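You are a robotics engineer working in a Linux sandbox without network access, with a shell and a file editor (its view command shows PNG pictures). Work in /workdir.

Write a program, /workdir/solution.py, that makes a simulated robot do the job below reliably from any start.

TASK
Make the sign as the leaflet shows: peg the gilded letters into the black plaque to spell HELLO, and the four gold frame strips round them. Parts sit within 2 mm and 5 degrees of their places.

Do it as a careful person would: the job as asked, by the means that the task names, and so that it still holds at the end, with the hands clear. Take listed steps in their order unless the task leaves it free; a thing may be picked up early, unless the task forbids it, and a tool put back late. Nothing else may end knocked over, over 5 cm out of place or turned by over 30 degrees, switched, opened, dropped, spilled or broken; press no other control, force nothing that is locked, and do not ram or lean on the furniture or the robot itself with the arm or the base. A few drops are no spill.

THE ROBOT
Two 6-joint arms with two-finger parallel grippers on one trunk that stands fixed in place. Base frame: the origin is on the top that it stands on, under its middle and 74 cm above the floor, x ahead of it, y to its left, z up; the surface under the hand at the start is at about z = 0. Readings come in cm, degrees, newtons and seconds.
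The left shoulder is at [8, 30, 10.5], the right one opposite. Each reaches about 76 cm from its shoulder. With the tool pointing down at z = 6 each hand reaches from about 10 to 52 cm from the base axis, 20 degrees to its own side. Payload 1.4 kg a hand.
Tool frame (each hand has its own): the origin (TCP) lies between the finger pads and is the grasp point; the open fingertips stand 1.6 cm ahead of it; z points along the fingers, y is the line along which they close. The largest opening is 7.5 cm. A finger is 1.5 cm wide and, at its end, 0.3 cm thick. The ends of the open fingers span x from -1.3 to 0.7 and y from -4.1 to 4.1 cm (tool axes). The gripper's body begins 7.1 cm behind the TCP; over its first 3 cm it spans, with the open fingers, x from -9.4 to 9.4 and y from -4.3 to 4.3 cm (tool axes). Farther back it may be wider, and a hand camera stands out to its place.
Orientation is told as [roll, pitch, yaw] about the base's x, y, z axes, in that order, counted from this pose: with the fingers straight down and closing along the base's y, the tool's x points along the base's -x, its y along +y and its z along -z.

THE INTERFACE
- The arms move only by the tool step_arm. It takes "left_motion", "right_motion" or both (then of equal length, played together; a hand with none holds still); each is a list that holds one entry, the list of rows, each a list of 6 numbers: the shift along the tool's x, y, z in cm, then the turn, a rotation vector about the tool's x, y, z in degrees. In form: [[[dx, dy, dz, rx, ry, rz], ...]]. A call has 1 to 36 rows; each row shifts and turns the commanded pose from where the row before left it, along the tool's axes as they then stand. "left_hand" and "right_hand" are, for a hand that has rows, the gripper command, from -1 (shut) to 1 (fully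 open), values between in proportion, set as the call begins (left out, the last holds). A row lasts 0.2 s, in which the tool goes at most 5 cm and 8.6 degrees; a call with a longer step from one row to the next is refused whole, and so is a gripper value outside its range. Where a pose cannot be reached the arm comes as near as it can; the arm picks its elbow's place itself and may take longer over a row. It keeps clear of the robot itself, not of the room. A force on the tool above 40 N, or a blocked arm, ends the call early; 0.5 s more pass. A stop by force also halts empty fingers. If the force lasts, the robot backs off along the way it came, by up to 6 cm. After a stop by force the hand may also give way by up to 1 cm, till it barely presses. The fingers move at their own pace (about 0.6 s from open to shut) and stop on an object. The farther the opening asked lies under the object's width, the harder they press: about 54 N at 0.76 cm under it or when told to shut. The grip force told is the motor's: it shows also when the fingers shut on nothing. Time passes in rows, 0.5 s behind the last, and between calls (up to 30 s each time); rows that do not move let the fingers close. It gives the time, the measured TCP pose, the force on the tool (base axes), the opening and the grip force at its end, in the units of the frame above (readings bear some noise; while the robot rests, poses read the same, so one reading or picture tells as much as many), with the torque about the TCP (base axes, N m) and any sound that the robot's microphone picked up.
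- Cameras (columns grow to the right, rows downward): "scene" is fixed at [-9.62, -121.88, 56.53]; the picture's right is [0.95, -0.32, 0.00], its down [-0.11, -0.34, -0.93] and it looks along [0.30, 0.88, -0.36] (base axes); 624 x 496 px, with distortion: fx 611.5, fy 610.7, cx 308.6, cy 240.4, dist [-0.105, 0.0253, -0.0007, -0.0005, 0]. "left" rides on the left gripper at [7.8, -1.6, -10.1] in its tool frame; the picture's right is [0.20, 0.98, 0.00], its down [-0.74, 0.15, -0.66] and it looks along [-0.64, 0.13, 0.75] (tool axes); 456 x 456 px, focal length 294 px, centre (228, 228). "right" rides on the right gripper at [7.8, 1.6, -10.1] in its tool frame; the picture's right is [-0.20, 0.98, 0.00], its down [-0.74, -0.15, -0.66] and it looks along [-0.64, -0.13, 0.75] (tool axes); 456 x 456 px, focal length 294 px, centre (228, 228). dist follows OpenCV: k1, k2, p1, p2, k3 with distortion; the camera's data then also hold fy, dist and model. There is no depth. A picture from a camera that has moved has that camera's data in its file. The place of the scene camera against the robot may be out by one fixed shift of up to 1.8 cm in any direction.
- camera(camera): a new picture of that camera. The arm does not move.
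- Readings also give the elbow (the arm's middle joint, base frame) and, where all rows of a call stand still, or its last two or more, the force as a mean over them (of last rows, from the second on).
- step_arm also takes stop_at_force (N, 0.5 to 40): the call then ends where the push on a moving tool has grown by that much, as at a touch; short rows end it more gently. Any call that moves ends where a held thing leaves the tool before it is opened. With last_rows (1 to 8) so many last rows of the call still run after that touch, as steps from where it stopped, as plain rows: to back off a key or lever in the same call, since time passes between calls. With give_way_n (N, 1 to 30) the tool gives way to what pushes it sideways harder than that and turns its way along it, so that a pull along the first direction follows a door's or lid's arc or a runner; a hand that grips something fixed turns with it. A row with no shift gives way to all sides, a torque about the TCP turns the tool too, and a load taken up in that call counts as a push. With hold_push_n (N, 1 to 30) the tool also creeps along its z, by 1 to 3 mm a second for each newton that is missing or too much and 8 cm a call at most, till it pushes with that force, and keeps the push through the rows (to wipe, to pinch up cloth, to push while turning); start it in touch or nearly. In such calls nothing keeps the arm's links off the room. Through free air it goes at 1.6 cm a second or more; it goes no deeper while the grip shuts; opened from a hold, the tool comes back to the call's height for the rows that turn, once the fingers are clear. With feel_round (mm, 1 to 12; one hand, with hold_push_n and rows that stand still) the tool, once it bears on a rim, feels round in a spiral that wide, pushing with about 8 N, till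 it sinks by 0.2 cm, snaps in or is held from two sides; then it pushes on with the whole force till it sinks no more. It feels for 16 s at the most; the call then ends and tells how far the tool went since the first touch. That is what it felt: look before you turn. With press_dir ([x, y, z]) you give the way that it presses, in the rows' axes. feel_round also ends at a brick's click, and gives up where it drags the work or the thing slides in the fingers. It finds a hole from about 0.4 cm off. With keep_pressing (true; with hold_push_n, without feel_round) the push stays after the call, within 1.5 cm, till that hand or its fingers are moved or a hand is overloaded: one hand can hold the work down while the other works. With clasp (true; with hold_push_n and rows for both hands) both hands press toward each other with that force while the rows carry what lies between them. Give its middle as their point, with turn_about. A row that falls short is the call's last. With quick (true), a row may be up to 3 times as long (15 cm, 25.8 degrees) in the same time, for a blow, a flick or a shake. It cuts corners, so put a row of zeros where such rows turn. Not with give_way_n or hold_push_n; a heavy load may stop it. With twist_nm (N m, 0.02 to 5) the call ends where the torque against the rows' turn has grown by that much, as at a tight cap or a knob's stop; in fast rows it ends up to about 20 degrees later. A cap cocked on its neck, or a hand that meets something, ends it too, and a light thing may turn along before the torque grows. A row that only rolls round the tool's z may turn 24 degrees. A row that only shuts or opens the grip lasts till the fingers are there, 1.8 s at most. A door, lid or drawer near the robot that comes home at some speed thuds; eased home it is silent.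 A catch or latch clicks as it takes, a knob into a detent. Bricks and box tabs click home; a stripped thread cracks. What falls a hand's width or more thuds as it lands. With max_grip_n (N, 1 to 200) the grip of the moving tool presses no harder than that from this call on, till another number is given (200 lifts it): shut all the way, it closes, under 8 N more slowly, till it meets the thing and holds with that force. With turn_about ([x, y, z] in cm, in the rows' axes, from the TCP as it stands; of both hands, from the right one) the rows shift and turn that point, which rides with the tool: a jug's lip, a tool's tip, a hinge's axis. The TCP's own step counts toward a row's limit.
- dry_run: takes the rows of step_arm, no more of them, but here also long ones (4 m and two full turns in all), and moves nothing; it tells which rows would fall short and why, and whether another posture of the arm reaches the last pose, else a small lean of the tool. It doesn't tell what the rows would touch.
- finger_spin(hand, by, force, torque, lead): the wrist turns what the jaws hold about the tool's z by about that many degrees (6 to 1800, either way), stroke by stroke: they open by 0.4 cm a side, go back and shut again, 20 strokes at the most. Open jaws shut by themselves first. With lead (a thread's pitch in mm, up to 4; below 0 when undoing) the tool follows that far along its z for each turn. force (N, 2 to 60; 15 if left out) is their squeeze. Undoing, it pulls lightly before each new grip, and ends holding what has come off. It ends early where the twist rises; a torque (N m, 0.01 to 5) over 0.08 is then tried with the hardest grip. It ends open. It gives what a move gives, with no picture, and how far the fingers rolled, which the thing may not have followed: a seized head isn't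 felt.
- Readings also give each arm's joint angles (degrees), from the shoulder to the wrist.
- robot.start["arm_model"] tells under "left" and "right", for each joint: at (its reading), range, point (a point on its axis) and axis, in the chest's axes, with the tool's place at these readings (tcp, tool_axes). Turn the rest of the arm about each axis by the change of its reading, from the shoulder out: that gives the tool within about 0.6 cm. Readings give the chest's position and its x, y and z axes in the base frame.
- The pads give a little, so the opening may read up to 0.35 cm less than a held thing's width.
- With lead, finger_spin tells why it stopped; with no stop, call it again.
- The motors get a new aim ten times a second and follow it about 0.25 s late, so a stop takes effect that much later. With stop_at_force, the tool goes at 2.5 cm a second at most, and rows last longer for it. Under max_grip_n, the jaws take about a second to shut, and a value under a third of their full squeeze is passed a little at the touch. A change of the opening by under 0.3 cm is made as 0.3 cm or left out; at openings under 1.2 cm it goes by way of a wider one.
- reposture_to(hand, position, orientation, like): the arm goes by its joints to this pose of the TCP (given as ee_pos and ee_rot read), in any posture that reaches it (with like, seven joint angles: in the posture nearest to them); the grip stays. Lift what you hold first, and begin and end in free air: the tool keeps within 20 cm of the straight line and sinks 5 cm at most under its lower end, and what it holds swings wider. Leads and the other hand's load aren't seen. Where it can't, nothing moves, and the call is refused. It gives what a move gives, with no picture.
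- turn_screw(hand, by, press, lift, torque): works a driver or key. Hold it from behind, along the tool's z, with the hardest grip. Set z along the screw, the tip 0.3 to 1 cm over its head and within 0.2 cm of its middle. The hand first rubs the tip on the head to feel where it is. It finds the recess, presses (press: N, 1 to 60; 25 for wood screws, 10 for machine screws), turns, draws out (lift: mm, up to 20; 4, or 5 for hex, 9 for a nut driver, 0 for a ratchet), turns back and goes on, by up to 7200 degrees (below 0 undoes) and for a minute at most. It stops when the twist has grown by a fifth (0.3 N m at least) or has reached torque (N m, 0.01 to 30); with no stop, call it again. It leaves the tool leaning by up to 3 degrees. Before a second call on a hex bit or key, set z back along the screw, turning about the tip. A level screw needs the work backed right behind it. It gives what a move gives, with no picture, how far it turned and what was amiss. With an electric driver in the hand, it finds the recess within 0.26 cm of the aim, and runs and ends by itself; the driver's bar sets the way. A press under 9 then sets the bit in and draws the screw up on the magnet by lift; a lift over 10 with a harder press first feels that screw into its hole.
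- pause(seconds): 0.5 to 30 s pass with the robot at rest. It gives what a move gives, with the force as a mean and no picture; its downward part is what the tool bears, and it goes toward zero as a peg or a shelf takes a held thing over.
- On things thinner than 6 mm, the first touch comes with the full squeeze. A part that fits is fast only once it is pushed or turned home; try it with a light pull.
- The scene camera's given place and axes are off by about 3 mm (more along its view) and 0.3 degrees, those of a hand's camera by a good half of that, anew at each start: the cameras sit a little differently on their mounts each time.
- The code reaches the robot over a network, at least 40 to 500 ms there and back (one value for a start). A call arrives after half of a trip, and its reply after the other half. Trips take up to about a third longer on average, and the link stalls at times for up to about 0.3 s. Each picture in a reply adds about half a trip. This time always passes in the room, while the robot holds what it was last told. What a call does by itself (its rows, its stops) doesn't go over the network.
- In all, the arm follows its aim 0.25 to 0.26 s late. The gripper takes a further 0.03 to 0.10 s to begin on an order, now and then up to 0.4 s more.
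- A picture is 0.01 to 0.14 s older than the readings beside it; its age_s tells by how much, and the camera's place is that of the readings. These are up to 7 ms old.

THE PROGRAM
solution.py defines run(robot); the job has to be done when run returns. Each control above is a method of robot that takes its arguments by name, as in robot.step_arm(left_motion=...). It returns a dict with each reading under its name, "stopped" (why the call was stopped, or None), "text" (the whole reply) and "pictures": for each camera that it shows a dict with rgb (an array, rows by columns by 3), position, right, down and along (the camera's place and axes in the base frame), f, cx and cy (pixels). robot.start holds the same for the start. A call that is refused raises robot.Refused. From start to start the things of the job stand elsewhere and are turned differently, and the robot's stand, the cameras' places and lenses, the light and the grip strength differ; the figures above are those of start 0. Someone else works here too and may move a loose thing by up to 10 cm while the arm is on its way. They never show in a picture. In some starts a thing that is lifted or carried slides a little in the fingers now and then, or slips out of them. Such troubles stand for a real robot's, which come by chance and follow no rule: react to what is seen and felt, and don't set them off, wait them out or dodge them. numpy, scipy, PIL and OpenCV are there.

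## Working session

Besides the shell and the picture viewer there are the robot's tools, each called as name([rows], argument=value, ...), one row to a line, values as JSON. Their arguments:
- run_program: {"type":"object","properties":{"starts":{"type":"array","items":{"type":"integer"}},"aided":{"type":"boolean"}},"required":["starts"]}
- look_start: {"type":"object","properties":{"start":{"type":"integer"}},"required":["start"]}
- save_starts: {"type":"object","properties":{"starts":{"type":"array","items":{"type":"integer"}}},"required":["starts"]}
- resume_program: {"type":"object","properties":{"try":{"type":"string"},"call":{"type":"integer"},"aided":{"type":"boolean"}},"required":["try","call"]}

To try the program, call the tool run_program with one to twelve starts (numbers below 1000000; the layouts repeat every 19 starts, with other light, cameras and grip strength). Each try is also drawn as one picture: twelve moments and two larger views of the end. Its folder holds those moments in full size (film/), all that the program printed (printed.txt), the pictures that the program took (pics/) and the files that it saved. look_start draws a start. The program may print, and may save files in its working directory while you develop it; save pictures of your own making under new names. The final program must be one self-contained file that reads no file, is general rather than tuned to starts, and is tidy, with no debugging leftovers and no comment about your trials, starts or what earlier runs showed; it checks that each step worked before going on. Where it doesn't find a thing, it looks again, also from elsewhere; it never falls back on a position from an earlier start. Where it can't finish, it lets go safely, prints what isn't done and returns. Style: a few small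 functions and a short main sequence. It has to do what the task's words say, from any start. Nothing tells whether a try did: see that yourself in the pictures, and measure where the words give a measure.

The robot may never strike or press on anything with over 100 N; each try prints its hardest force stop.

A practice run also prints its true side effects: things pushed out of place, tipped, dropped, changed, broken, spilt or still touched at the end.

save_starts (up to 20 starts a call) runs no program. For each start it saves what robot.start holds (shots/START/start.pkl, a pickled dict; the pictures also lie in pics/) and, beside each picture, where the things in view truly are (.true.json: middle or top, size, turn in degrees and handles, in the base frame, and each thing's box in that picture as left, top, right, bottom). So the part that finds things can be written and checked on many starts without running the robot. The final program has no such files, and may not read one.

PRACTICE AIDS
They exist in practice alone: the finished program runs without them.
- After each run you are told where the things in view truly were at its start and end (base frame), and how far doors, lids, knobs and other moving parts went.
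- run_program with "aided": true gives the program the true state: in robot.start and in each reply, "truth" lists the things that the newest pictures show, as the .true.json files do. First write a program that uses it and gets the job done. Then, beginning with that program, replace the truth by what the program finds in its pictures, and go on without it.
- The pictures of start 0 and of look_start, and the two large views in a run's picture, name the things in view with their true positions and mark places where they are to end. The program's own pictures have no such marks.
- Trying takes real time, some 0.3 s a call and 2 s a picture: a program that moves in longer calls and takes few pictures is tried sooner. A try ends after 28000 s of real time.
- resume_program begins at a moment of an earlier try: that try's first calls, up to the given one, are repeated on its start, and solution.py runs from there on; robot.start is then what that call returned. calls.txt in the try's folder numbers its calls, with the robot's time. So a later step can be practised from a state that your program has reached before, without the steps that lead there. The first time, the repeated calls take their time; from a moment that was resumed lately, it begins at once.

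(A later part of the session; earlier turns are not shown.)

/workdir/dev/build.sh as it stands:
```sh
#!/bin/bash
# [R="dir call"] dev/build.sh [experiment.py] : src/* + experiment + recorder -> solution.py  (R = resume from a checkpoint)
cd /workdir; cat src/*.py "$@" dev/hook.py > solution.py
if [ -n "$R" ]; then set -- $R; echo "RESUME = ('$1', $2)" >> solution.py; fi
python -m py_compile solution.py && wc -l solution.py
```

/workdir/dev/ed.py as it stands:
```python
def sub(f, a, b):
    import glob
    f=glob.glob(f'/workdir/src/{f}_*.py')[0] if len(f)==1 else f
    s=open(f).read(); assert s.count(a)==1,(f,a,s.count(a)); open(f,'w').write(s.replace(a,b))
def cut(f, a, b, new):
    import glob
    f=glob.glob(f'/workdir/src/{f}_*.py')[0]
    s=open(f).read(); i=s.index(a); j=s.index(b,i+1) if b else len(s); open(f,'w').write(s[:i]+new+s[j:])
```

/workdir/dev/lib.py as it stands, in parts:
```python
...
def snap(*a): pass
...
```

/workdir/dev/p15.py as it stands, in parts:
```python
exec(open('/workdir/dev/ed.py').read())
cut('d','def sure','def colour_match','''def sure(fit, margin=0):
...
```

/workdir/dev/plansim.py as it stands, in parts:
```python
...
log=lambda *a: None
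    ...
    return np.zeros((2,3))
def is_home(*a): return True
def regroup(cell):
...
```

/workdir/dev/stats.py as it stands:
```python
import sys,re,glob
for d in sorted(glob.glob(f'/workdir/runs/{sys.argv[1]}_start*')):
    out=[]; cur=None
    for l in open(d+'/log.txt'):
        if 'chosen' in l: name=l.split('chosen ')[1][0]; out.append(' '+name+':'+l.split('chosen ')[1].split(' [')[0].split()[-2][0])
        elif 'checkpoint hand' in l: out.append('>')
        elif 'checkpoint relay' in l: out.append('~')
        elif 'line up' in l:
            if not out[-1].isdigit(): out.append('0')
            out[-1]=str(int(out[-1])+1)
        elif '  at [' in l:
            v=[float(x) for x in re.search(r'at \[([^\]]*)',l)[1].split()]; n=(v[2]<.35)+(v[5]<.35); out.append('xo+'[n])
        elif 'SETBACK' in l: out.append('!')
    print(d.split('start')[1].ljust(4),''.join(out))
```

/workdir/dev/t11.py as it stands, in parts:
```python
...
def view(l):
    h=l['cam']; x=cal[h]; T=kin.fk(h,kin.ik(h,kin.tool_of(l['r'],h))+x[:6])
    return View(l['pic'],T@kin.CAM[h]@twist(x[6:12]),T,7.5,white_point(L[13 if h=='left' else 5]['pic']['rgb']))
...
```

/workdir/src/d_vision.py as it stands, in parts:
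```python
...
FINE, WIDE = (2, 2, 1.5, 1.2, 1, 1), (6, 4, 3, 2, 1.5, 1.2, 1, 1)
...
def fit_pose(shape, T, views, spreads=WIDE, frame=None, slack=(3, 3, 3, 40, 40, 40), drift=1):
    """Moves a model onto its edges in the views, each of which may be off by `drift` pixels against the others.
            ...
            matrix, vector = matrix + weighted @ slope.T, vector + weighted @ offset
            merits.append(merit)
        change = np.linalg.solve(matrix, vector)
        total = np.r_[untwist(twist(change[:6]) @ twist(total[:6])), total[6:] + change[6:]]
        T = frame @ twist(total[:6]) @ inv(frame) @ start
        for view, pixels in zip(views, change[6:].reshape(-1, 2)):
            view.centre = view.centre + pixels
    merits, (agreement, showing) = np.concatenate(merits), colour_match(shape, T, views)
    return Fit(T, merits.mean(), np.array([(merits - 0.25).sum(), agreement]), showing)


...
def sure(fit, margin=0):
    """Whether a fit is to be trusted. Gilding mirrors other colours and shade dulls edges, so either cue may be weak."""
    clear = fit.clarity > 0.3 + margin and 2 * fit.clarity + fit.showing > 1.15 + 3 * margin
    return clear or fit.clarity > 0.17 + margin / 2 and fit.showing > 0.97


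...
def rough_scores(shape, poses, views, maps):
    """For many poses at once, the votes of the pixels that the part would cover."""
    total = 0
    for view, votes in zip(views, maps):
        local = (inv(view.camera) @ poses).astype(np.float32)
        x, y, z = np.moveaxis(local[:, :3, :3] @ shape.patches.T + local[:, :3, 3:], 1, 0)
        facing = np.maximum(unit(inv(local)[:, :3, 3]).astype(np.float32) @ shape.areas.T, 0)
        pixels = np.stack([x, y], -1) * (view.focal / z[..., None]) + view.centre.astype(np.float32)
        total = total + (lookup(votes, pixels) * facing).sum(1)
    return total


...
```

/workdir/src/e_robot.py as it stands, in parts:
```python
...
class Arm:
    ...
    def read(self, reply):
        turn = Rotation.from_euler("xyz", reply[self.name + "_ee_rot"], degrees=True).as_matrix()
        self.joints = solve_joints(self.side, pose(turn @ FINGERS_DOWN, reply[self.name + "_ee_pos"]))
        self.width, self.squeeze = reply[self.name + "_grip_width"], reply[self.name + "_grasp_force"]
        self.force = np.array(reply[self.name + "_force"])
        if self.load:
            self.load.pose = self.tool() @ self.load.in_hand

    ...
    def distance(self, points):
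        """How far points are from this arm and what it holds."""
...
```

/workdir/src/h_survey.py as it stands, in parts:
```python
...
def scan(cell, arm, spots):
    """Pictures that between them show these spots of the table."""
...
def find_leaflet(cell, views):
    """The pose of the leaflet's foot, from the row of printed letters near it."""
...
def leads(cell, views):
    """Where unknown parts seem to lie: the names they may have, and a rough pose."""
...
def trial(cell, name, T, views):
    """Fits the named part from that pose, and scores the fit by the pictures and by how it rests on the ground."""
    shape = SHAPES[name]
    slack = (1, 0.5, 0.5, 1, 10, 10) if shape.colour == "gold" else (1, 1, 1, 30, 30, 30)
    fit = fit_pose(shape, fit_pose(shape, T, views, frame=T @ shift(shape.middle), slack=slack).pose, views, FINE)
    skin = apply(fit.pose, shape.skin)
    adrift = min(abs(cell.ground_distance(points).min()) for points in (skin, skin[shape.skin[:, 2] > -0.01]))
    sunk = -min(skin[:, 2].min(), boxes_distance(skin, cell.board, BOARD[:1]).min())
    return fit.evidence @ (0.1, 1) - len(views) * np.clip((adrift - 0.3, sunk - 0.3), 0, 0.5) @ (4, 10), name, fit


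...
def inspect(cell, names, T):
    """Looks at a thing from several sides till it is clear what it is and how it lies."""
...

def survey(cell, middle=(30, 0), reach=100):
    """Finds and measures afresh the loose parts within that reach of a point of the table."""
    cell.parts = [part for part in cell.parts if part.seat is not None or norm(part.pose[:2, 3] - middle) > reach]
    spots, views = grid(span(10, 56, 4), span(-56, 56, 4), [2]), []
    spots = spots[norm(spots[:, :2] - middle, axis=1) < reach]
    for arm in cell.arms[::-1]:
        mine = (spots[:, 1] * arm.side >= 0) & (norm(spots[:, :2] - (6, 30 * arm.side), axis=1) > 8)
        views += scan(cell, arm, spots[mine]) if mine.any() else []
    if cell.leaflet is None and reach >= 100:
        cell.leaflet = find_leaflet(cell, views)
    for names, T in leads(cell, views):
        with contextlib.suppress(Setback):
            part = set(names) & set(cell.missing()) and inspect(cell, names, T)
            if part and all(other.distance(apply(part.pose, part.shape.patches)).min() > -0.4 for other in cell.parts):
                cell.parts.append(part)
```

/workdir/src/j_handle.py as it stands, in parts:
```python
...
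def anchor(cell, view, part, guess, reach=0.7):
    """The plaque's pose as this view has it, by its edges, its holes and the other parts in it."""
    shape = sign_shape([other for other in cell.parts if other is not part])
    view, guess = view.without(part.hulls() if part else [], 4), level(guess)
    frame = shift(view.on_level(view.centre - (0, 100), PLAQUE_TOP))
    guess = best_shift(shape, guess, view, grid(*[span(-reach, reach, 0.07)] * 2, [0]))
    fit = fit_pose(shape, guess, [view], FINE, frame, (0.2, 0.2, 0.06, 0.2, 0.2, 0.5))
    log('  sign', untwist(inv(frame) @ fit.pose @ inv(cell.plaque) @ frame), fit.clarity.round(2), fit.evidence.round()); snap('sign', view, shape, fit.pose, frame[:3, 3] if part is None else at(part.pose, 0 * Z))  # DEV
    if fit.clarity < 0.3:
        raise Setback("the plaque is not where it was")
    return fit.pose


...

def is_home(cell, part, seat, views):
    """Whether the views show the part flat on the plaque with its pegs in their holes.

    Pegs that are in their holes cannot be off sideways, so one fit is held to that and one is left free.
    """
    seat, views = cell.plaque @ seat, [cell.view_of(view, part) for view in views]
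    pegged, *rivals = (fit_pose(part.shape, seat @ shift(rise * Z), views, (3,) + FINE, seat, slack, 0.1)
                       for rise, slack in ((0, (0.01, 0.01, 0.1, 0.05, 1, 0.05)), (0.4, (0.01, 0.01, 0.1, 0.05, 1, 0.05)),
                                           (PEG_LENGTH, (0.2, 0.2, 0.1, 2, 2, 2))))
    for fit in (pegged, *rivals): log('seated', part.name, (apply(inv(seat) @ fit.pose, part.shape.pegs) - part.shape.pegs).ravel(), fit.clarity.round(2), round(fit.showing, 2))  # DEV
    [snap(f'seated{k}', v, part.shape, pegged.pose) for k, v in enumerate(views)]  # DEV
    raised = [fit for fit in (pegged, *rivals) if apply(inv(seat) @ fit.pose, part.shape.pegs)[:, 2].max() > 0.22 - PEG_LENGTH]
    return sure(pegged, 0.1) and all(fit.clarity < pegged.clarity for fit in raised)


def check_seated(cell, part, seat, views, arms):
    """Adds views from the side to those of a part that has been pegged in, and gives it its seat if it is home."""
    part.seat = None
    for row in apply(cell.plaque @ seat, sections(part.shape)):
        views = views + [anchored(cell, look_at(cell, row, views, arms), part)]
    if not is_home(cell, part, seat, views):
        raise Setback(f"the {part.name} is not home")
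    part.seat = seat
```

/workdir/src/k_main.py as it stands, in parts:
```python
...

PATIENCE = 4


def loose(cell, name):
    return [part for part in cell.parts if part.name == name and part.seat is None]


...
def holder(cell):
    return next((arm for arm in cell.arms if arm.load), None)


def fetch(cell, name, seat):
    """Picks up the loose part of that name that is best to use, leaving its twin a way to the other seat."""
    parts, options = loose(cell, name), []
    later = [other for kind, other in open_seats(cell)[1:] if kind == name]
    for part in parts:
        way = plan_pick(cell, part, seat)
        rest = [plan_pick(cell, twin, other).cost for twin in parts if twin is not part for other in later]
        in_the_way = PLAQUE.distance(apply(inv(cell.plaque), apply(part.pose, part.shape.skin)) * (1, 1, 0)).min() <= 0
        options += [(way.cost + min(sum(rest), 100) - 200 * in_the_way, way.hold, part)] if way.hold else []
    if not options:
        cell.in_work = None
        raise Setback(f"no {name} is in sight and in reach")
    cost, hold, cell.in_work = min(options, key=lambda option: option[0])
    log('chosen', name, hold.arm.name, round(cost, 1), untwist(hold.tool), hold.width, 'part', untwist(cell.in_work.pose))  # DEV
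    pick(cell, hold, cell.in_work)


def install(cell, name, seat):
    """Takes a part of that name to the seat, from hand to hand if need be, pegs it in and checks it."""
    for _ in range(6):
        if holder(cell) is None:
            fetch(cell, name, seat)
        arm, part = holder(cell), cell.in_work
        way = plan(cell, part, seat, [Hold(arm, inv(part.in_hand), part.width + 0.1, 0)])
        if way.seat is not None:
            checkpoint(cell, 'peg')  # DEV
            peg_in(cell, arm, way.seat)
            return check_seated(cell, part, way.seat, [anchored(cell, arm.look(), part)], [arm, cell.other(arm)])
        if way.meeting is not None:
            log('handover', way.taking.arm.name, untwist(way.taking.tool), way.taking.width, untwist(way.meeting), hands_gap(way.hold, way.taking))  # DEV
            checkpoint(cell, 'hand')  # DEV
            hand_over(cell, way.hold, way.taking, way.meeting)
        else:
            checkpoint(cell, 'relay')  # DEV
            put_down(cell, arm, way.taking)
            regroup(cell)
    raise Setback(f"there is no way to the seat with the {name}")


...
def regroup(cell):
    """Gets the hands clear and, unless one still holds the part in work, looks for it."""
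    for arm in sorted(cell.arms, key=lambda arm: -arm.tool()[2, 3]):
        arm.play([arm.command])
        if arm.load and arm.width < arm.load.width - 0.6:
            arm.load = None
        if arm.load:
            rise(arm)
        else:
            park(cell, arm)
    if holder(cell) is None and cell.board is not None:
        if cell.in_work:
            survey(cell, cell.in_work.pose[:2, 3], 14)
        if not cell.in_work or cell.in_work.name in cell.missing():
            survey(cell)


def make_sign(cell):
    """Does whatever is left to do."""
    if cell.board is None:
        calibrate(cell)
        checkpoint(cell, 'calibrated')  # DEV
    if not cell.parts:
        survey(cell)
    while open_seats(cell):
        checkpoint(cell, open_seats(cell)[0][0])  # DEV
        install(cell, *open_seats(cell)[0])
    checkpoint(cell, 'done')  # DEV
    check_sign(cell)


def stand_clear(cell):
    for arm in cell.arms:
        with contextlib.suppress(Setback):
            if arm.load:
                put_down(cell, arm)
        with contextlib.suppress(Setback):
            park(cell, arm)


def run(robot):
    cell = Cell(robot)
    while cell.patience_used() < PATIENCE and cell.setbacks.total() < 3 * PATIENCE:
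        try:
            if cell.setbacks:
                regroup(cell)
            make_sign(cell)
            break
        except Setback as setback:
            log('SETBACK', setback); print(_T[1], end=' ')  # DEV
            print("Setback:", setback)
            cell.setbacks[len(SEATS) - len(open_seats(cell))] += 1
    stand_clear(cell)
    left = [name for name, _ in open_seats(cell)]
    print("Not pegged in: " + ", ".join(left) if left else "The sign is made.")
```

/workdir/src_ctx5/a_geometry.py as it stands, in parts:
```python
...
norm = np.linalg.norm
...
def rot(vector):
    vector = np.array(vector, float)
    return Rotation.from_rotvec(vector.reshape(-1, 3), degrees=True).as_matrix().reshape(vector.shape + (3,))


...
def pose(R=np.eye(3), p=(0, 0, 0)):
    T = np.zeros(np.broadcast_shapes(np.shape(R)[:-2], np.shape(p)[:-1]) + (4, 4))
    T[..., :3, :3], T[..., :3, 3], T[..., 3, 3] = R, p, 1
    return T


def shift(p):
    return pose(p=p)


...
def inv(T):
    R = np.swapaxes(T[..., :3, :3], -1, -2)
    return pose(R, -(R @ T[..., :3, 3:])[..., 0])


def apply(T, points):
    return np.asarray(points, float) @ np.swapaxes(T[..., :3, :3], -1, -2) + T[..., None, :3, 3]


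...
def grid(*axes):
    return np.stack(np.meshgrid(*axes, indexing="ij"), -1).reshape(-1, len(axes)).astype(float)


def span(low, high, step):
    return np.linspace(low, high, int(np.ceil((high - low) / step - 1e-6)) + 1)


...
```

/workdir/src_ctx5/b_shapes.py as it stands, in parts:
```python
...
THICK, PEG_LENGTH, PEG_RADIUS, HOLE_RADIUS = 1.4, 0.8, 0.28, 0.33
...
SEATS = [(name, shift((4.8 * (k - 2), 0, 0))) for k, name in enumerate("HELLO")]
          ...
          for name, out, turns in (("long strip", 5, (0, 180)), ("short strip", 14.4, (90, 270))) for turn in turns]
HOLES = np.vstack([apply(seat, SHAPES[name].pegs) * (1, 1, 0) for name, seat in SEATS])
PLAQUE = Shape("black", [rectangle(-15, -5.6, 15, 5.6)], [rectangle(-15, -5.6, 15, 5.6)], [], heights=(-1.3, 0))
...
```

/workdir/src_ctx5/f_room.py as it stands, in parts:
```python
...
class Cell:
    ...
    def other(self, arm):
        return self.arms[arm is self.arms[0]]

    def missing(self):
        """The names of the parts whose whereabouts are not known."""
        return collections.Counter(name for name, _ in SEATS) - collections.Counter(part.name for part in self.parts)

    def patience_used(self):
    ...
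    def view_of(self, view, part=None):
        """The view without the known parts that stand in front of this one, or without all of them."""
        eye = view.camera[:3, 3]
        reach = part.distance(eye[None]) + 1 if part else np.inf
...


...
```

```bash
cd /workdir && cat > dev/p16.py <<'EOF'
exec(open('/workdir/dev/ed.py').read())
sub('d','np.array([(merits - 0.25).sum(), agreement]), showing)','(merits - 0.25).sum() / 10 + agreement, showing)')
sub('d','(view.focal / z[..., None])','(view.focal / np.maximum(z[..., None], 0.5))')
sub('h','fit.evidence @ (0.1, 1) - len','fit.evidence - len')
sub('j','fit.evidence.round())','round(fit.evidence))')
cut('j','def is_home','def check_seated','''def is_home(cell, part, seat, views):
    """Whether the views show the part flat on the plaque with its pegs in their holes: neither raised nor upside down."""
    def fit_from(T, slack=(0.01, 0.01, 0.1, 0.05, 1, 0.05)):
        return fit_pose(part.shape, seat @ T, views, (3,) + FINE, seat, slack, 0.1)

    seat, views = cell.plaque @ seat, [cell.view_of(view, part) for view in views]
    home = fit_from(pose())
    fits = home, fit_from(shift(0.4 * Z)), fit_from(shift(PEG_LENGTH * Z), (0.2, 0.2, 0.1, 2, 2, 2))
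    raised = [fit for fit in fits if apply(inv(seat) @ fit.pose, part.shape.pegs)[:, 2].max() > 0.22 - PEG_LENGTH]
    flipped = [fit_from(pose(rot(180 * axis), THICK * Z)) for axis in (X, Y)]
    log('seated', part.name, *[f'{(apply(inv(seat) @ fit.pose, part.shape.pegs) - part.shape.pegs)[:, 2]} {fit.clarity:.2f} {fit.showing:.2f};' for fit in fits], 'flip', round((home.evidence - max(fit.evidence for fit in flipped)) / len(views), 1))  # DEV
    [snap(f'seated{k}', v, part.shape, home.pose) for k, v in enumerate(views)]  # DEV
    return (sure(home, 0.1) and all(fit.clarity < home.clarity for fit in raised)
            and all(fit.evidence < home.evidence for fit in flipped))


''')
cut('h','def survey',None,'''def survey(cell, middle=(30, 0), reach=100):
    """Finds and measures the missing parts within that reach of a point of the table."""
    spots, views = grid(span(10, 56, 4), span(-56, 56, 4), [2]), []
    spots = spots[norm(spots[:, :2] - middle, axis=1) < reach]
    for arm in cell.arms[::-1]:
        mine = (spots[:, 1] * arm.side >= 0) & (norm(spots[:, :2] - (6, 30 * arm.side), axis=1) > 8)
        views += scan(cell, arm, spots[mine]) if mine.any() else []
    if cell.leaflet is None and reach >= 100:
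        cell.leaflet = find_leaflet(cell, views)
    for names, T in leads(cell, views):
        with contextlib.suppress(Setback):
            part = set(names) & set(cell.missing()) and inspect(cell, names, T)
            if part and all(other.distance(apply(part.pose, part.shape.patches)).min() > -0.4 for other in cell.parts):
                cell.parts.append(part)
    surplus = collections.Counter(part.name for part in cell.parts) - KIT
    cell.forget(lambda part: part.name in surplus)


''')
sub('f','''        return collections.Counter(name for name, _ in SEATS) - collections.Counter(part.name for part in self.parts)
''','''        return KIT - collections.Counter(part.name for part in self.parts)

    def forget(self, in_doubt):
        """Drops what is known of the loose parts that are in doubt."""
        self.parts = [part for part in self.parts if part.seat is not None or not in_doubt(part)]
''')
sub('b','HOLES = np.vstack','KIT = collections.Counter(name for name, _ in SEATS)\nHOLES = np.vstack')
sub('k','''    parts, options = loose(cell, name), []
''','''    for _ in range(2):
        if cell.missing():
            survey(cell)
    parts, options = loose(cell, name), []
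''')
cut('k','    if holder(cell) is None and cell.board','def make_sign','''    if holder(cell) is None:
        middle = cell.in_work and cell.in_work.pose[:2, 3]
        cell.forget(lambda part: middle is None or norm(part.pose[:2, 3] - middle) < 12)
        if middle is not None:
            survey(cell, middle, 14)


''')
sub('k','''    if not cell.parts:
        survey(cell)
''','')
sub('k','PATIENCE = 4\n','PATIENCE = 6\n# Besides setbacks: what the arithmetic may raise on pictures that show nothing of what is expected.\nTROUBLES = (Setback, ValueError, IndexError, cv2.error)\n')
sub('k','except Setback as setback:','except TROUBLES as setback:')
sub('k',"log('SETBACK', setback);","log('SETBACK', setback, '' if isinstance(setback, Setback) else traceback.format_exc());")
s=open('/workdir/src/k_main.py').read().replace('contextlib.suppress(Setback)','contextlib.suppress(*TROUBLES)'); open('/workdir/src/k_main.py','w').write(s)
EOF
python dev/p16.py && sed -i "s/^def is_home(\*a): return True/def is_home(*a): return True\ndef survey(*a): pass/" dev/plansim.py && (OMP_NUM_THREADS=1 SEED=5 timeout 500 python dev/t57.py 021_11 021_25 021_8 021_10 021_14 021_17 > v/o1.txt 2>&1 & OMP_NUM_THREADS=1 SEED=5 timeout 500 python dev/t57.py 021_37 021_35 021_32 021_26 021_20 021_31 > v/o2.txt 2>&1; python dev/plansim.py 2 4 6; wait); cat v/o1.txt v/o2.txt; cat src/g_calibration.py
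```

```text
4 H:l E:lr L:l~(17,-4,t17)l L:l O:r l:l l:l s:r~(16,-0,t0)l s:r 25
6 H:lr E:lr L:r L:r O:lr l:r l:r s:r s:rlr 33
021_11 112 L 31 -> E 56 False [  13.4   20.4    1.4   14.4 -179.2   -0.3] [('E', 42), ('H', 39)] 0.59 0.92 3
021_11 237 L 28 -> E 51 False [  13.5   20.4    1.5   14.3 -178.5   -1. ] [('E', 36), ('O', 34)] 0.65 0.82 3
021_11 332 L 28 -> E 52 False [  13.4   20.4    1.4   14.4 -178.9   -1.4] [('E', 37), ('H', 36)] 0.64 0.88 3
021_11 417 L 39 -> E 73 False [ 13.4  20.4   1.5 -14.5 178.9   1.4] [('E', 54), ('H', 53)] 0.59 0.88 4
021_11 32 min lead 0.9 2.8 s each
021_25 233 L 37 -> E 80 False [ 17.4  -2.2   0.9   6.  -15.5 -26.1] [('E', 65), ('H', 57)] 0.68 0.92 4
021_25 327 short strip 24 -> short strip 34 False [ 16.8 -37.9   1.3 163.3  75.4   0.9] [('sh', 25)] 0.65 0.6 3
021_25 19 min lead 1.1 3.3 s each
021_8 11 min lead 0.8 3.4 s each
021_10 11 min lead 1.2 3.3 s each
021_14 10 min lead 0.9 3.0 s each
021_17 10 min lead 1.3 2.8 s each
021_37 18 min lead 1.0 3.0 s each
021_35 432 long strip 87 -> long strip 82 True [  20.2  -43.8    0.8    0.3    0.1 -160.3] [('lo', 78)] 0.6 0.7 4
021_35 12 min lead 0.9 2.8 s each
021_32 9 min lead 1.3 3.4 s each
021_26 134 E 44 -> E 51 False [  50.1   31.7    2.  -116.6  -19.2 -117.1] [('E', 44), ('H', 41)] 0.63 0.92 3
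021_26 10 min lead 1.2 3.3 s each
021_20 10 min lead 1.4 3.2 s each
021_31 10 min lead 1.2 3.5 s each
# ------------------------------------------------------------------------------------- calibration


def dark_spots(view):
    """The middles of the small dark patches on a dark ground."""
    grey = view.image.mean(2)
    ground = cv2.medianBlur(grey.astype(np.uint8), 21).astype(np.float32)
    depth = 1 - (cv2.GaussianBlur(grey, (0, 0), 0.7) + 3) / (ground + 3)
    _, _, stats, middles = cv2.connectedComponentsWithStats(((depth > 0.25) & (ground < 90)).astype(np.uint8))
    round_ = (stats[:, 4] > 5) & (stats[:, 4] < 250) & (stats[:, 2:4].max(1) < 2.5 * stats[:, 2:4].min(1))
    black = cv2.blur(view.maps["black"], (13, 13))
    return middles[round_ & (lookup(view.free, middles) > 0.99) & (lookup(black, middles) > 0.35)]


def sight_plaque(view):
    """The plaque's pose as its holes show it, with the word running to the robot's right, or None."""
    spots = dark_spots(view)
    if not 8 < len(spots) < 60:
        return None
    places, best = view.on_level(spots, PLAQUE_TOP), (0, None)
    for turn in rot(np.arange(-180, 0, 2)[:, None] * Z):
        shifts = (places[:, None] - HOLES @ turn.T).astype(np.float32)
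        trials = shifts[:, 2:8].reshape(-1, 3)
        votes = np.maximum(1 - norm(trials[:, None, None] - shifts, axis=3).min(1) / 1.2, 0).sum(1)
        if votes.max() > best[0]:
            best = votes.max(), pose(turn, trials[votes.argmax()])
    T = best[1]
    for reach in (12, 8, 5, 3, 1.5, 1):
        misses = norm(view.project(apply(T, HOLES))[:, None] - spots, axis=2)
        found = misses.min(1) < reach
        if found.sum() < 9 or reach < 2 and found[10:].sum() < 3:
            return None
        holes, pixels = HOLES[found], spots[misses.argmin(1)[found]]
        T = T @ twist(least_squares(lambda x: (view.project(apply(T @ twist(x), holes)) - pixels).ravel(),
                                    np.zeros(6), loss="soft_l1").x)
    return T if angle(T[:3, 2], Z) < 12 else None


def fingertip_pixel(grey, guess):
    """The top of the dark fingertip that shows near the guessed pixel."""
    left, top = np.round(guess).astype(int) - (18, 16)
    patch = cv2.resize(grey[top:top + 40, left:left + 36], None, fx=4, fy=4, interpolation=cv2.INTER_CUBIC)
    dark = patch < (np.percentile(patch, 5) + np.median(patch[:40])) / 2
    count, labels = cv2.connectedComponents(dark.astype(np.uint8))
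    rows, columns = np.nonzero(labels == np.bincount(labels[-1], minlength=count + 1)[1:].argmax() + 1)
    if len(rows) < 100:
        return guess
    return np.array([columns[rows < rows[6] + 16].mean(), rows[6]]) / 4 - 0.375 + (left, top)


def fit_arms(cell, sightings):
    """Finds the errors of both arms, and the plaque's place, that make all pictures of it agree."""
    data, first = [], cell.plaque
    for arm in cell.arms:
        joints, views, plaques = zip(*sightings[arm])
        tips = FINGERTIP * [[1, -1, 1], [1, 1, 1]] + np.outer([-0.5, 0.5], arm.width * Y)
        grey = np.percentile([view.image.max(2) for view in views], 75, axis=0).astype(np.float32)
        pixels = np.array([fingertip_pixel(grey, p) for p in views[0].project(apply(views[0].tool, tips))])
        data.append((arm, np.array(joints), np.array(plaques), tips, (pixels - views[0].centre) / views[0].focal))

    def misfits(x):
        cell.plaque = first @ twist(np.r_[x[:2], 0, 0, 0, x[2]])
        rows = []
        for (arm, joints, plaques, tips, rays), errors in zip(data, x[3:].reshape(2, -1)):
            arm.errors = errors
            off = untwist(inv(cell.plaque) @ arm.tool(joints) @ arm.camera() @ plaques)
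            local = apply(inv(arm.camera()), tips)
            rows += [(off / (0.05, 0.05, 0.06, 0.25, 0.15, 0.12)).ravel(), errors / DOUBT,
                     (local[:, :2] / local[:, 2:] - rays).ravel() / 0.0012]
        return np.concatenate(rows)

    start = np.concatenate([np.zeros(3)] + [arm.errors for arm in cell.arms])
    rough = least_squares(misfits, start, max_nfev=4).x
    misfits(least_squares(misfits, rough, loss="soft_l1", f_scale=2, max_nfev=10).x)


def level(T):
    return pose(rot(np.degrees(np.arctan2(T[1, 0], T[0, 0])) * Z), (T[0, 3], T[1, 3], PLAQUE_TOP))


def find_plaque(cell, arm):
    for centre in grid([28, 20, 38], [0, 12, -12]):
        area = grid([-6, 6], [-16, 16], [PLAQUE_TOP]) + np.r_[centre, 0]
        options, sights = viewpoints(arm, area, 34)
        found = sight_plaque(look_from(cell, arm, options, angle(sights, -Z)))
        if found is not None:
            return level(found)
    raise Setback("the plaque is nowhere to be seen")


def sight_plaque_often(cell, arm, count):
    """Pictures of the plaque from unlike postures: joints, view and the plaque in the camera's frame."""
    sightings, tried = [], [arm.joints]
    while len(sightings) < count:
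        if len(tried) > 3 * count:
            raise Setback("the plaque's holes do not show")
        holes = HOLES[HOLES[:, 0] * (len(tried) % 3 - 1) > -4]
        options, sights = viewpoints(arm, apply(cell.plaque, holes), RANDOM.uniform(22, 30))
        novelty = norm(options[:, None] - np.array(tried), axis=2).min(1)
        view = look_from(cell, arm, options, 2 * np.maximum(angle(sights, -Z) - 45, 0) - 0.3 * novelty)
        tried.append(arm.joints)
        found = sight_plaque(view)
        if found is not None:
            sightings.append((arm.joints, view, inv(view.camera) @ found))
    return sightings


def calibrate(cell):
    sightings = {}
    for arm in cell.arms:
        park(cell, cell.other(arm))
        if cell.plaque is None:
            cell.plaque = find_plaque(cell, arm)
        sightings[arm] = sight_plaque_often(cell, arm, 13)
    fit_arms(cell, sightings)
    cell.board = cell.plaque
```

```bash
cd /workdir && dev/build.sh
```

```text
1908 solution.py
```

run_program(starts=[19,21,41,23,24,28,34,30,44,56,29,54])

```text
start 19: the program ran to its end; ended at 1045 s after 567 calls; force stops 0; side effects: none; picture: runs/022_start19/film.png
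truly, at the start (base frame, cm): gilded letter middle [26.0, -36.7, 2.2], turned 0.0 degrees; gilded letter middle [17.7, 28.0, 1.1], turned -165.0 degrees; gilded letter middle [47.0, 34.0, 0.8], turned 21.0 degrees; gilded letter middle [38.5, 15.5, 2.4], turned -23.0 degrees; long frame strip middle [40.7, -5.0, 2.4], turned -90.0 degrees; long frame strip middle [45.3, -7.5, 2.4], turned -83.0 degrees; short frame strip middle [40.6, -44.7, 1.1], turned 166.0 degrees; short frame strip middle [37.0, -29.4, 2.3], turned -147.0 degrees; black sign plaque middle [30.1, -5.0, 1.8], turned -90.0 degrees; sign leaflet middle [62.3, -9.8, 13.3], turned -87.0 degrees; sign project board middle [35.7, -5.0, 1.1], turned -90.0 degrees
truly, at the end (base frame, cm): gilded letter middle [30.2, 4.6, 2.7], turned 90.0 degrees; gilded letter middle [30.2, -0.2, 2.7], turned -90.0 degrees; gilded letter middle [30.2, -5.0, 2.7], turned -91.0 degrees; gilded letter middle [30.2, -9.8, 2.7], turned -90.0 degrees; gilded letter middle [30.2, -14.6, 2.7], turned -90.0 degrees; long frame strip middle [25.2, -5.0, 2.7], turned -90.0 degrees; long frame strip middle [35.2, -5.0, 2.7], turned 90.0 degrees; short frame strip middle [30.3, -19.4, 2.7], turned 0.0 degrees; short frame strip middle [30.2, 9.4, 2.7], turned 180.0 degrees
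The sign is made.

start 21: the program ran to its end; ended at 1213 s after 634 calls; force stops 0; side effects: none; picture: runs/022_start21/film.png
truly, at the start (base frame, cm): gilded letter middle [24.7, -35.7, 2.2], turned -160.0 degrees; gilded letter middle [46.7, 33.0, 1.1], turned -89.0 degrees; gilded letter middle [19.4, 19.1, 1.1], turned -177.0 degrees; gilded letter middle [53.8, 24.4, 1.1], turned 11.0 degrees; gilded letter middle [20.4, 3.6, 1.1], turned 171.0 degrees; long frame strip middle [40.7, -5.0, 2.4], turned -90.0 degrees; long frame strip middle [45.5, -5.0, 2.4], turned 90.0 degrees; short frame strip middle [40.1, -29.1, 1.7], turned -92.0 degrees; short frame strip middle [39.3, -39.0, 2.2], turned 155.0 degrees; black sign plaque middle [30.1, -5.0, 1.8], turned -90.0 degrees; sign leaflet middle [62.6, -9.8, 13.3], turned -91.0 degrees; sign project board middle [35.7, -5.0, 1.1], turned -90.0 degrees; thread spool middle [65.7, 62.0, 2.2], turned 90.0 degrees
truly, at the end (base frame, cm): gilded letter middle [30.1, 4.5, 2.7], turned -90.0 degrees; gilded letter middle [30.1, -0.2, 2.7], turned -91.0 degrees; gilded letter middle [30.1, -5.1, 2.7], turned -90.0 degrees; gilded letter middle [30.1, -9.9, 2.7], turned -90.0 degrees; gilded letter middle [30.1, -14.7, 2.7], turned -89.0 degrees; long frame strip middle [25.1, -5.1, 2.7], turned -90.0 degrees; long frame strip middle [35.1, -5.1, 2.7], turned 90.0 degrees; short frame strip middle [30.1, 9.3, 2.7], turned -180.0 degrees; short frame strip middle [30.1, -19.5, 2.7], turned 0.0 degrees
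186 Setback: the H is not where it was
478 Setback: the fingers met something
The sign is made.

start 41: the program ran to its end; ended at 932 s after 545 calls; force stops 0; side effects: none; picture: runs/022_start41/film.png
truly, at the start (base frame, cm): gilded letter middle [29.4, -38.3, 2.2], turned 124.0 degrees; gilded letter middle [20.3, 24.5, 1.1], turned 165.0 degrees; gilded letter middle [51.7, 20.5, 1.1], turned -80.0 degrees; gilded letter middle [27.8, 34.6, 1.1], turned 101.0 degrees; gilded letter middle [36.3, 35.6, 1.1], turned -151.0 degrees; long frame strip middle [40.7, -5.0, 2.4], turned -90.0 degrees; long frame strip middle [45.5, -5.0, 2.4], turned 90.0 degrees; short frame strip middle [37.2, -43.5, 1.3], turned 136.0 degrees; short frame strip middle [37.6, -23.9, 1.7], turned 161.0 degrees; black sign plaque middle [30.1, -5.0, 1.8], turned -90.0 degrees; sign project board middle [35.7, -5.0, 1.1], turned -90.0 degrees; sign leaflet middle [61.5, -7.7, 13.3], turned -93.0 degrees
truly, at the end (base frame, cm): gilded letter middle [30.1, 4.5, 2.7], turned 90.0 degrees; gilded letter middle [30.1, -0.2, 2.7], turned -90.0 degrees; gilded letter middle [30.1, -9.8, 2.7], turned -90.0 degrees; gilded letter middle [30.1, -5.0, 2.7], turned -90.0 degrees; gilded letter middle [30.1, -14.7, 2.7], turned 90.0 degrees; long frame strip middle [25.1, -5.1, 2.7], turned -90.0 degrees; long frame strip middle [35.1, -5.1, 2.7], turned 90.0 degrees; short frame strip middle [30.1, -19.4, 2.7], turned 0.0 degrees; short frame strip middle [30.1, 9.4, 2.7], turned -179.0 degrees
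The sign is made.

start 23: the program ran to its end; ended at 1027 s after 566 calls; force stops 0; side effects: none; picture: runs/022_start23/film.png
truly, at the start (base frame, cm): gilded letter middle [27.9, -27.9, 2.2], turned 122.0 degrees; gilded letter middle [48.0, 38.3, 1.7], turned -128.0 degrees; gilded letter middle [23.4, 40.3, 1.7], turned 38.0 degrees; gilded letter middle [38.4, 45.6, 1.8], turned -67.0 degrees; gilded letter middle [24.7, 28.7, 2.3], turned 79.0 degrees; long frame strip middle [40.7, 5.0, 2.4], turned -90.0 degrees; long frame strip middle [45.5, 5.0, 2.4], turned 90.0 degrees; short frame strip middle [33.2, -19.5, 2.4], turned 37.0 degrees; short frame strip middle [38.1, -27.3, 2.2], turned -160.0 degrees; black sign plaque middle [30.1, 5.0, 1.8], turned -90.0 degrees; sign leaflet middle [62.0, 1.4, 13.3], turned -89.0 degrees; sign project board middle [35.7, 5.0, 1.1], turned -90.0 degrees; masking tape middle [64.7, -62.0, 1.3], turned 110.0 degrees
truly, at the end (base frame, cm): gilded letter middle [30.1, 14.6, 2.7], turned -90.0 degrees; gilded letter middle [30.2, 9.8, 2.7], turned -91.0 degrees; gilded letter middle [30.1, 5.0, 2.7], turned -90.0 degrees; gilded letter middle [30.1, 0.2, 2.7], turned -90.0 degrees; gilded letter middle [30.1, -4.6, 2.7], turned -89.0 degrees; long frame strip middle [25.2, 5.0, 2.7], turned -90.0 degrees; long frame strip middle [35.2, 5.0, 2.7], turned 90.0 degrees; short frame strip middle [30.2, -9.4, 2.7], turned 0.0 degrees; short frame strip middle [30.1, 19.4, 2.7], turned -180.0 degrees
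The sign is made.

start 24: the program ran to its end; ended at 1263 s after 601 calls; force stops 0; side effects: none; picture: runs/022_start24/film.png
truly, at the start (base frame, cm): gilded letter middle [20.0, -16.4, 1.1], turned -158.0 degrees; gilded letter middle [46.7, 34.6, 2.2], turned -156.0 degrees; gilded letter middle [45.4, 44.2, 1.1], turned 116.0 degrees; gilded letter middle [28.3, 43.2, 1.6], turned 141.0 degrees; gilded letter middle [24.7, 26.0, 2.2], turned -174.0 degrees; long frame strip middle [40.7, 5.0, 2.4], turned -90.0 degrees; long frame strip middle [45.5, 5.0, 2.4], turned 90.0 degrees; short frame strip middle [46.0, -27.3, 2.2], turned -155.0 degrees; short frame strip middle [36.5, -27.9, 1.7], turned -88.0 degrees; sign project board middle [35.7, 5.0, 1.1], turned -90.0 degrees; black sign plaque middle [30.1, 5.0, 1.8], turned -90.0 degrees; sign leaflet middle [62.5, 5.2, 13.3], turned -91.0 degrees; masking tape middle [64.7, -62.0, 1.3], turned 110.0 degrees
truly, at the end (base frame, cm): gilded letter middle [30.1, 14.6, 2.7], turned -90.0 degrees; gilded letter middle [30.1, 9.8, 2.7], turned -90.0 degrees; gilded letter middle [30.1, 0.2, 2.7], turned -90.0 degrees; gilded letter middle [30.1, 5.0, 2.7], turned -90.0 degrees; gilded letter middle [30.2, -4.6, 2.7], turned -90.0 degrees; long frame strip middle [25.1, 5.0, 2.7], turned -90.0 degrees; long frame strip middle [35.2, 5.0, 2.7], turned 90.0 degrees; short frame strip middle [30.1, -9.4, 2.7], turned 0.0 degrees; short frame strip middle [30.1, 19.4, 2.7], turned 180.0 degrees
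301 Setback: the O slipped out of the fingers
The sign is made.

start 28: the program ran to its end; ended at 988 s after 522 calls; force stops 0; side effects: none; picture: runs/022_start28/film.png
truly, at the start (base frame, cm): gilded letter middle [26.5, -30.8, 2.2], turned 41.0 degrees; gilded letter middle [47.1, 32.6, 1.7], turned -126.0 degrees; gilded letter middle [29.1, 43.5, 1.8], turned -61.0 degrees; gilded letter middle [19.6, 23.7, 1.8], turned -78.0 degrees; gilded letter middle [41.6, 39.9, 1.1], turned -171.0 degrees; long frame strip middle [40.7, 0.0, 2.4], turned -90.0 degrees; long frame strip middle [45.5, 0.0, 2.4], turned 90.0 degrees; short frame strip middle [19.8, -22.2, 1.1], turned -103.0 degrees; short frame strip middle [35.5, -32.8, 2.2], turned -63.0 degrees; sign project board middle [35.7, 0.0, 1.1], turned -90.0 degrees; black sign plaque middle [30.1, 0.0, 1.8], turned -90.0 degrees; sign leaflet middle [62.8, 2.3, 13.3], turned -91.0 degrees
truly, at the end (base frame, cm): gilded letter middle [30.1, 9.6, 2.7], turned 90.0 degrees; gilded letter middle [30.1, 4.8, 2.7], turned -90.0 degrees; gilded letter middle [30.2, -4.8, 2.7], turned -90.0 degrees; gilded letter middle [30.1, 0.0, 2.7], turned -90.0 degrees; gilded letter middle [30.2, -9.6, 2.7], turned 90.0 degrees; long frame strip middle [25.1, 0.0, 2.7], turned -90.0 degrees; long frame strip middle [35.1, 0.0, 2.7], turned 90.0 degrees; short frame strip middle [30.1, 14.4, 2.7], turned 180.0 degrees; short frame strip middle [30.1, -14.4, 2.7], turned 0.0 degrees
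The sign is made.

start 34: the program ran to its end; ended at 1099 s after 564 calls; force stops 0; side effects: none; picture: runs/022_start34/film.png
truly, at the start (base frame, cm): gilded letter middle [22.0, -17.1, 1.6], turned 85.0 degrees; gilded letter middle [22.3, 34.4, 1.5], turned 175.0 degrees; gilded letter middle [36.9, 44.0, 1.7], turned 9.0 degrees; gilded letter middle [30.6, 43.8, 1.8], turned 90.0 degrees; gilded letter middle [20.3, 12.0, 1.1], turned -10.0 degrees; long frame strip middle [40.7, 5.0, 2.4], turned -90.0 degrees; long frame strip middle [45.5, 5.0, 2.4], turned 90.0 degrees; short frame strip middle [29.3, -26.0, 2.2], turned -21.0 degrees; short frame strip middle [48.9, -25.8, 1.7], turned -152.0 degrees; sign project board middle [35.7, 5.0, 1.1], turned -90.0 degrees; black sign plaque middle [30.1, 5.0, 1.8], turned -90.0 degrees; sign leaflet middle [60.8, 9.4, 13.3], turned -89.0 degrees; masking tape middle [64.7, -62.0, 1.3], turned 110.0 degrees
truly, at the end (base frame, cm): gilded letter middle [30.1, 14.6, 2.7], turned 89.0 degrees; gilded letter middle [30.1, 9.8, 2.7], turned -90.0 degrees; gilded letter middle [30.1, 5.0, 2.7], turned -90.0 degrees; gilded letter middle [30.1, 0.1, 2.7], turned -90.0 degrees; gilded letter middle [30.1, -4.7, 2.7], turned -90.0 degrees; long frame strip middle [25.1, 4.9, 2.7], turned -90.0 degrees; long frame strip middle [35.1, 4.9, 2.7], turned 90.0 degrees; short frame strip middle [30.1, -9.5, 2.7], turned 0.0 degrees; short frame strip middle [30.0, 19.4, 2.7], turned -179.0 degrees
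441 Setback: it is not clear how the short strip sits in the fingers
The sign is made.

start 30: the program ran to its end; ended at 1092 s after 546 calls; force stops 0; side effects: none; picture: runs/022_start30/film.png
truly, at the start (base frame, cm): gilded letter middle [40.6, -33.8, 2.2], turned 164.0 degrees; gilded letter middle [12.9, 20.6, 1.1], turned -169.0 degrees; gilded letter middle [44.2, 25.8, 1.7], turned -88.0 degrees; gilded letter middle [44.8, 34.7, 1.8], turned -175.0 degrees; gilded letter middle [32.2, 38.5, 1.6], turned -11.0 degrees; long frame strip middle [35.7, 0.0, 2.4], turned -90.0 degrees; long frame strip middle [44.1, -4.2, 1.7], turned 87.0 degrees; short frame strip middle [18.9, -23.1, 1.7], turned 120.0 degrees; short frame strip middle [28.8, -32.0, 1.7], turned 3.0 degrees; sign project board middle [30.7, 0.0, 1.1], turned -90.0 degrees; sign leaflet middle [56.7, -2.5, 13.3], turned -90.0 degrees; black sign plaque middle [25.1, 0.0, 1.8], turned -90.0 degrees; masking tape middle [59.7, -67.0, 1.3], turned 110.0 degrees; thread spool middle [60.7, 67.0, 2.2], turned 90.0 degrees
truly, at the end (base frame, cm): gilded letter middle [25.2, 9.6, 2.7], turned 90.0 degrees; gilded letter middle [25.1, 4.7, 2.7], turned -89.0 degrees; gilded letter middle [25.1, -0.1, 2.7], turned -90.0 degrees; gilded letter middle [25.1, -4.9, 2.7], turned -90.0 degrees; gilded letter middle [25.1, -9.7, 2.7], turned -90.0 degrees; long frame strip middle [20.1, -0.1, 2.7], turned -90.0 degrees; long frame strip middle [30.2, 0.0, 2.7], turned 90.0 degrees; short frame strip middle [25.2, -14.5, 2.7], turned 0.0 degrees; short frame strip middle [25.1, 14.4, 2.7], turned -180.0 degrees
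The sign is made.

start 44: the program ran to its end; ended at 1254 s after 706 calls; force stops 0; side effects: none; picture: runs/022_start44/film.png
truly, at the start (base frame, cm): gilded letter middle [35.4, -43.8, 2.2], turned 17.0 degrees; gilded letter middle [48.4, 10.4, 1.7], turned 49.0 degrees; gilded letter middle [28.1, 24.1, 1.8], turned 17.0 degrees; gilded letter middle [43.8, 23.2, 1.8], turned 85.0 degrees; gilded letter middle [19.4, 8.7, 1.1], turned -55.0 degrees; long frame strip middle [39.8, -16.6, 2.4], turned 95.0 degrees; long frame strip middle [45.5, -15.0, 2.4], turned 90.0 degrees; short frame strip middle [48.6, -39.7, 1.7], turned 11.0 degrees; short frame strip middle [17.5, -38.1, 1.1], turned -130.0 degrees; black sign plaque middle [30.1, -15.0, 1.8], turned -90.0 degrees; sign project board middle [35.7, -15.0, 1.1], turned -90.0 degrees
truly, at the end (base frame, cm): gilded letter middle [30.1, -10.2, 2.7], turned -89.0 degrees; gilded letter middle [30.1, -19.8, 2.7], turned -90.0 degrees; gilded letter middle [30.1, -15.0, 2.7], turned -90.0 degrees; gilded letter middle [30.1, -24.6, 2.7], turned -90.0 degrees; long frame strip middle [25.1, -15.0, 2.7], turned -90.0 degrees; long frame strip middle [35.1, -15.0, 2.7], turned 90.0 degrees; short frame strip middle [30.2, -29.4, 2.7], turned 0.0 degrees; short frame strip middle [30.1, -0.6, 2.7], turned 180.0 degrees; black sign plaque middle [30.1, -15.0, 1.8], turned -90.0 degrees
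424 Setback: the long strip is not where it was
454 Setback: the long strip is not where it was
502 Setback: it is not clear how the long strip sits in the fingers
542 Setback: it is not clear how the long strip sits in the fingers
The sign is made.

start 56: the program ran to its end; ended at 1196 s after 581 calls; force stops 0; side effects: none; picture: runs/022_start56/film.png
truly, at the start (base frame, cm): gilded letter middle [37.7, -46.3, 1.7], turned 154.0 degrees; gilded letter middle [45.5, 15.7, 1.6], turned 33.0 degrees; gilded letter middle [13.0, 25.5, 1.1], turned -178.0 degrees; gilded letter middle [13.6, 14.8, 1.1], turned 110.0 degrees; gilded letter middle [39.6, 25.3, 1.9], turned -24.0 degrees; long frame strip middle [36.9, -10.0, 2.4], turned -94.0 degrees; long frame strip middle [40.5, -10.0, 2.4], turned 90.0 degrees; short frame strip middle [43.6, -34.3, 1.7], turned 9.0 degrees; short frame strip middle [27.5, -44.5, 2.2], turned 169.0 degrees; sign leaflet middle [57.1, -9.7, 13.3], turned -89.0 degrees; sign project board middle [30.7, -10.0, 1.1], turned -90.0 degrees; black sign plaque middle [25.1, -10.0, 1.8], turned -90.0 degrees; thread spool middle [60.7, 57.0, 2.2], turned 90.0 degrees
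truly, at the end (base frame, cm): gilded letter middle [25.1, -0.5, 2.7], turned -90.0 degrees; gilded letter middle [25.1, -5.2, 2.7], turned -90.0 degrees; gilded letter middle [25.1, -14.9, 2.7], turned -90.0 degrees; gilded letter middle [25.1, -10.1, 2.7], turned -90.0 degrees; gilded letter middle [25.1, -19.7, 2.7], turned -89.0 degrees; long frame strip middle [20.1, -10.1, 2.7], turned -90.0 degrees; long frame strip middle [30.1, -10.1, 2.7], turned 90.0 degrees; short frame strip middle [25.1, -24.5, 2.7], turned 0.0 degrees; short frame strip middle [25.1, 4.3, 2.7], turned -180.0 degrees; black sign plaque middle [25.1, -10.0, 1.8], turned -90.0 degrees
252 Setback: the E slipped out of the fingers
The sign is made.

start 29: the program ran to its end; ended at 866 s after 495 calls; force stops 0; side effects: none; picture: runs/022_start29/film.png
truly, at the start (base frame, cm): gilded letter middle [34.0, 44.2, 1.1], turned 34.0 degrees; gilded letter middle [52.2, 35.1, 1.1], turned 13.0 degrees; gilded letter middle [37.1, 24.9, 2.2], turned 45.0 degrees; gilded letter middle [21.8, 28.4, 1.6], turned -76.0 degrees; long frame strip middle [40.7, 5.0, 2.4], turned -90.0 degrees; long frame strip middle [45.5, 5.0, 2.4], turned 90.0 degrees; short frame strip middle [32.3, -26.4, 1.7], turned -160.0 degrees; short frame strip middle [45.5, -30.5, 1.7], turned -91.0 degrees; sign project board middle [35.7, 5.0, 1.1], turned -90.0 degrees; black sign plaque middle [30.1, 5.0, 1.8], turned -90.0 degrees; sign leaflet middle [62.7, 4.3, 13.3], turned -89.0 degrees; masking tape middle [64.7, -62.0, 1.3], turned 110.0 degrees
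truly, at the end (base frame, cm): gilded letter middle [30.1, 14.6, 2.7], turned -90.0 degrees; gilded letter middle [30.1, 9.8, 2.7], turned -90.0 degrees; gilded letter middle [30.1, 0.2, 2.7], turned -90.0 degrees; gilded letter middle [30.1, 5.0, 2.7], turned -90.0 degrees; gilded letter middle [30.1, -4.6, 2.7], turned 90.0 degrees; long frame strip middle [25.1, 5.0, 2.7], turned -90.0 degrees; long frame strip middle [35.1, 5.0, 2.7], turned 90.0 degrees; short frame strip middle [30.0, 19.4, 2.7], turned -180.0 degrees; short frame strip middle [30.1, -9.4, 2.7], turned 0.0 degrees
The sign is made.

start 54: the program ran to its end; ended at 984 s after 536 calls; force stops 0; side effects: none; picture: runs/022_start54/film.png
truly, at the start (base frame, cm): gilded letter middle [45.3, -27.3, 1.5], turned -173.0 degrees; gilded letter middle [39.4, 32.9, 2.3], turned -171.0 degrees; gilded letter middle [26.3, 39.9, 1.1], turned 14.0 degrees; gilded letter middle [14.6, 17.7, 1.1], turned 68.0 degrees; gilded letter middle [14.6, 2.0, 1.1], turned 40.0 degrees; long frame strip middle [37.3, -2.7, 2.4], turned 92.0 degrees; long frame strip middle [40.5, 0.0, 2.4], turned 90.0 degrees; short frame strip middle [29.3, -18.2, 2.2], turned 0.0 degrees; short frame strip middle [25.6, -32.6, 2.2], turned 13.0 degrees; sign project board middle [30.7, 0.0, 1.1], turned -90.0 degrees; sign leaflet middle [55.5, 2.1, 13.3], turned -91.0 degrees; black sign plaque middle [25.1, 0.0, 1.8], turned -90.0 degrees; masking tape middle [59.7, -67.0, 1.3], turned 110.0 degrees; thread spool middle [60.7, 67.0, 2.2], turned 90.0 degrees
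truly, at the end (base frame, cm): gilded letter middle [25.0, 9.5, 2.7], turned -90.0 degrees; gilded letter middle [25.0, 4.8, 2.7], turned -90.0 degrees; gilded letter middle [25.0, -0.1, 2.7], turned -90.0 degrees; gilded letter middle [25.1, -4.9, 2.7], turned -90.0 degrees; gilded letter middle [25.0, -9.7, 2.7], turned 91.0 degrees; long frame strip middle [30.1, 0.0, 2.7], turned 90.0 degrees; long frame strip middle [20.0, -0.1, 2.7], turned -90.0 degrees; short frame strip middle [25.1, 14.3, 2.7], turned -180.0 degrees; short frame strip middle [25.0, -14.4, 2.7], turned 0.0 degrees
The sign is made.
```

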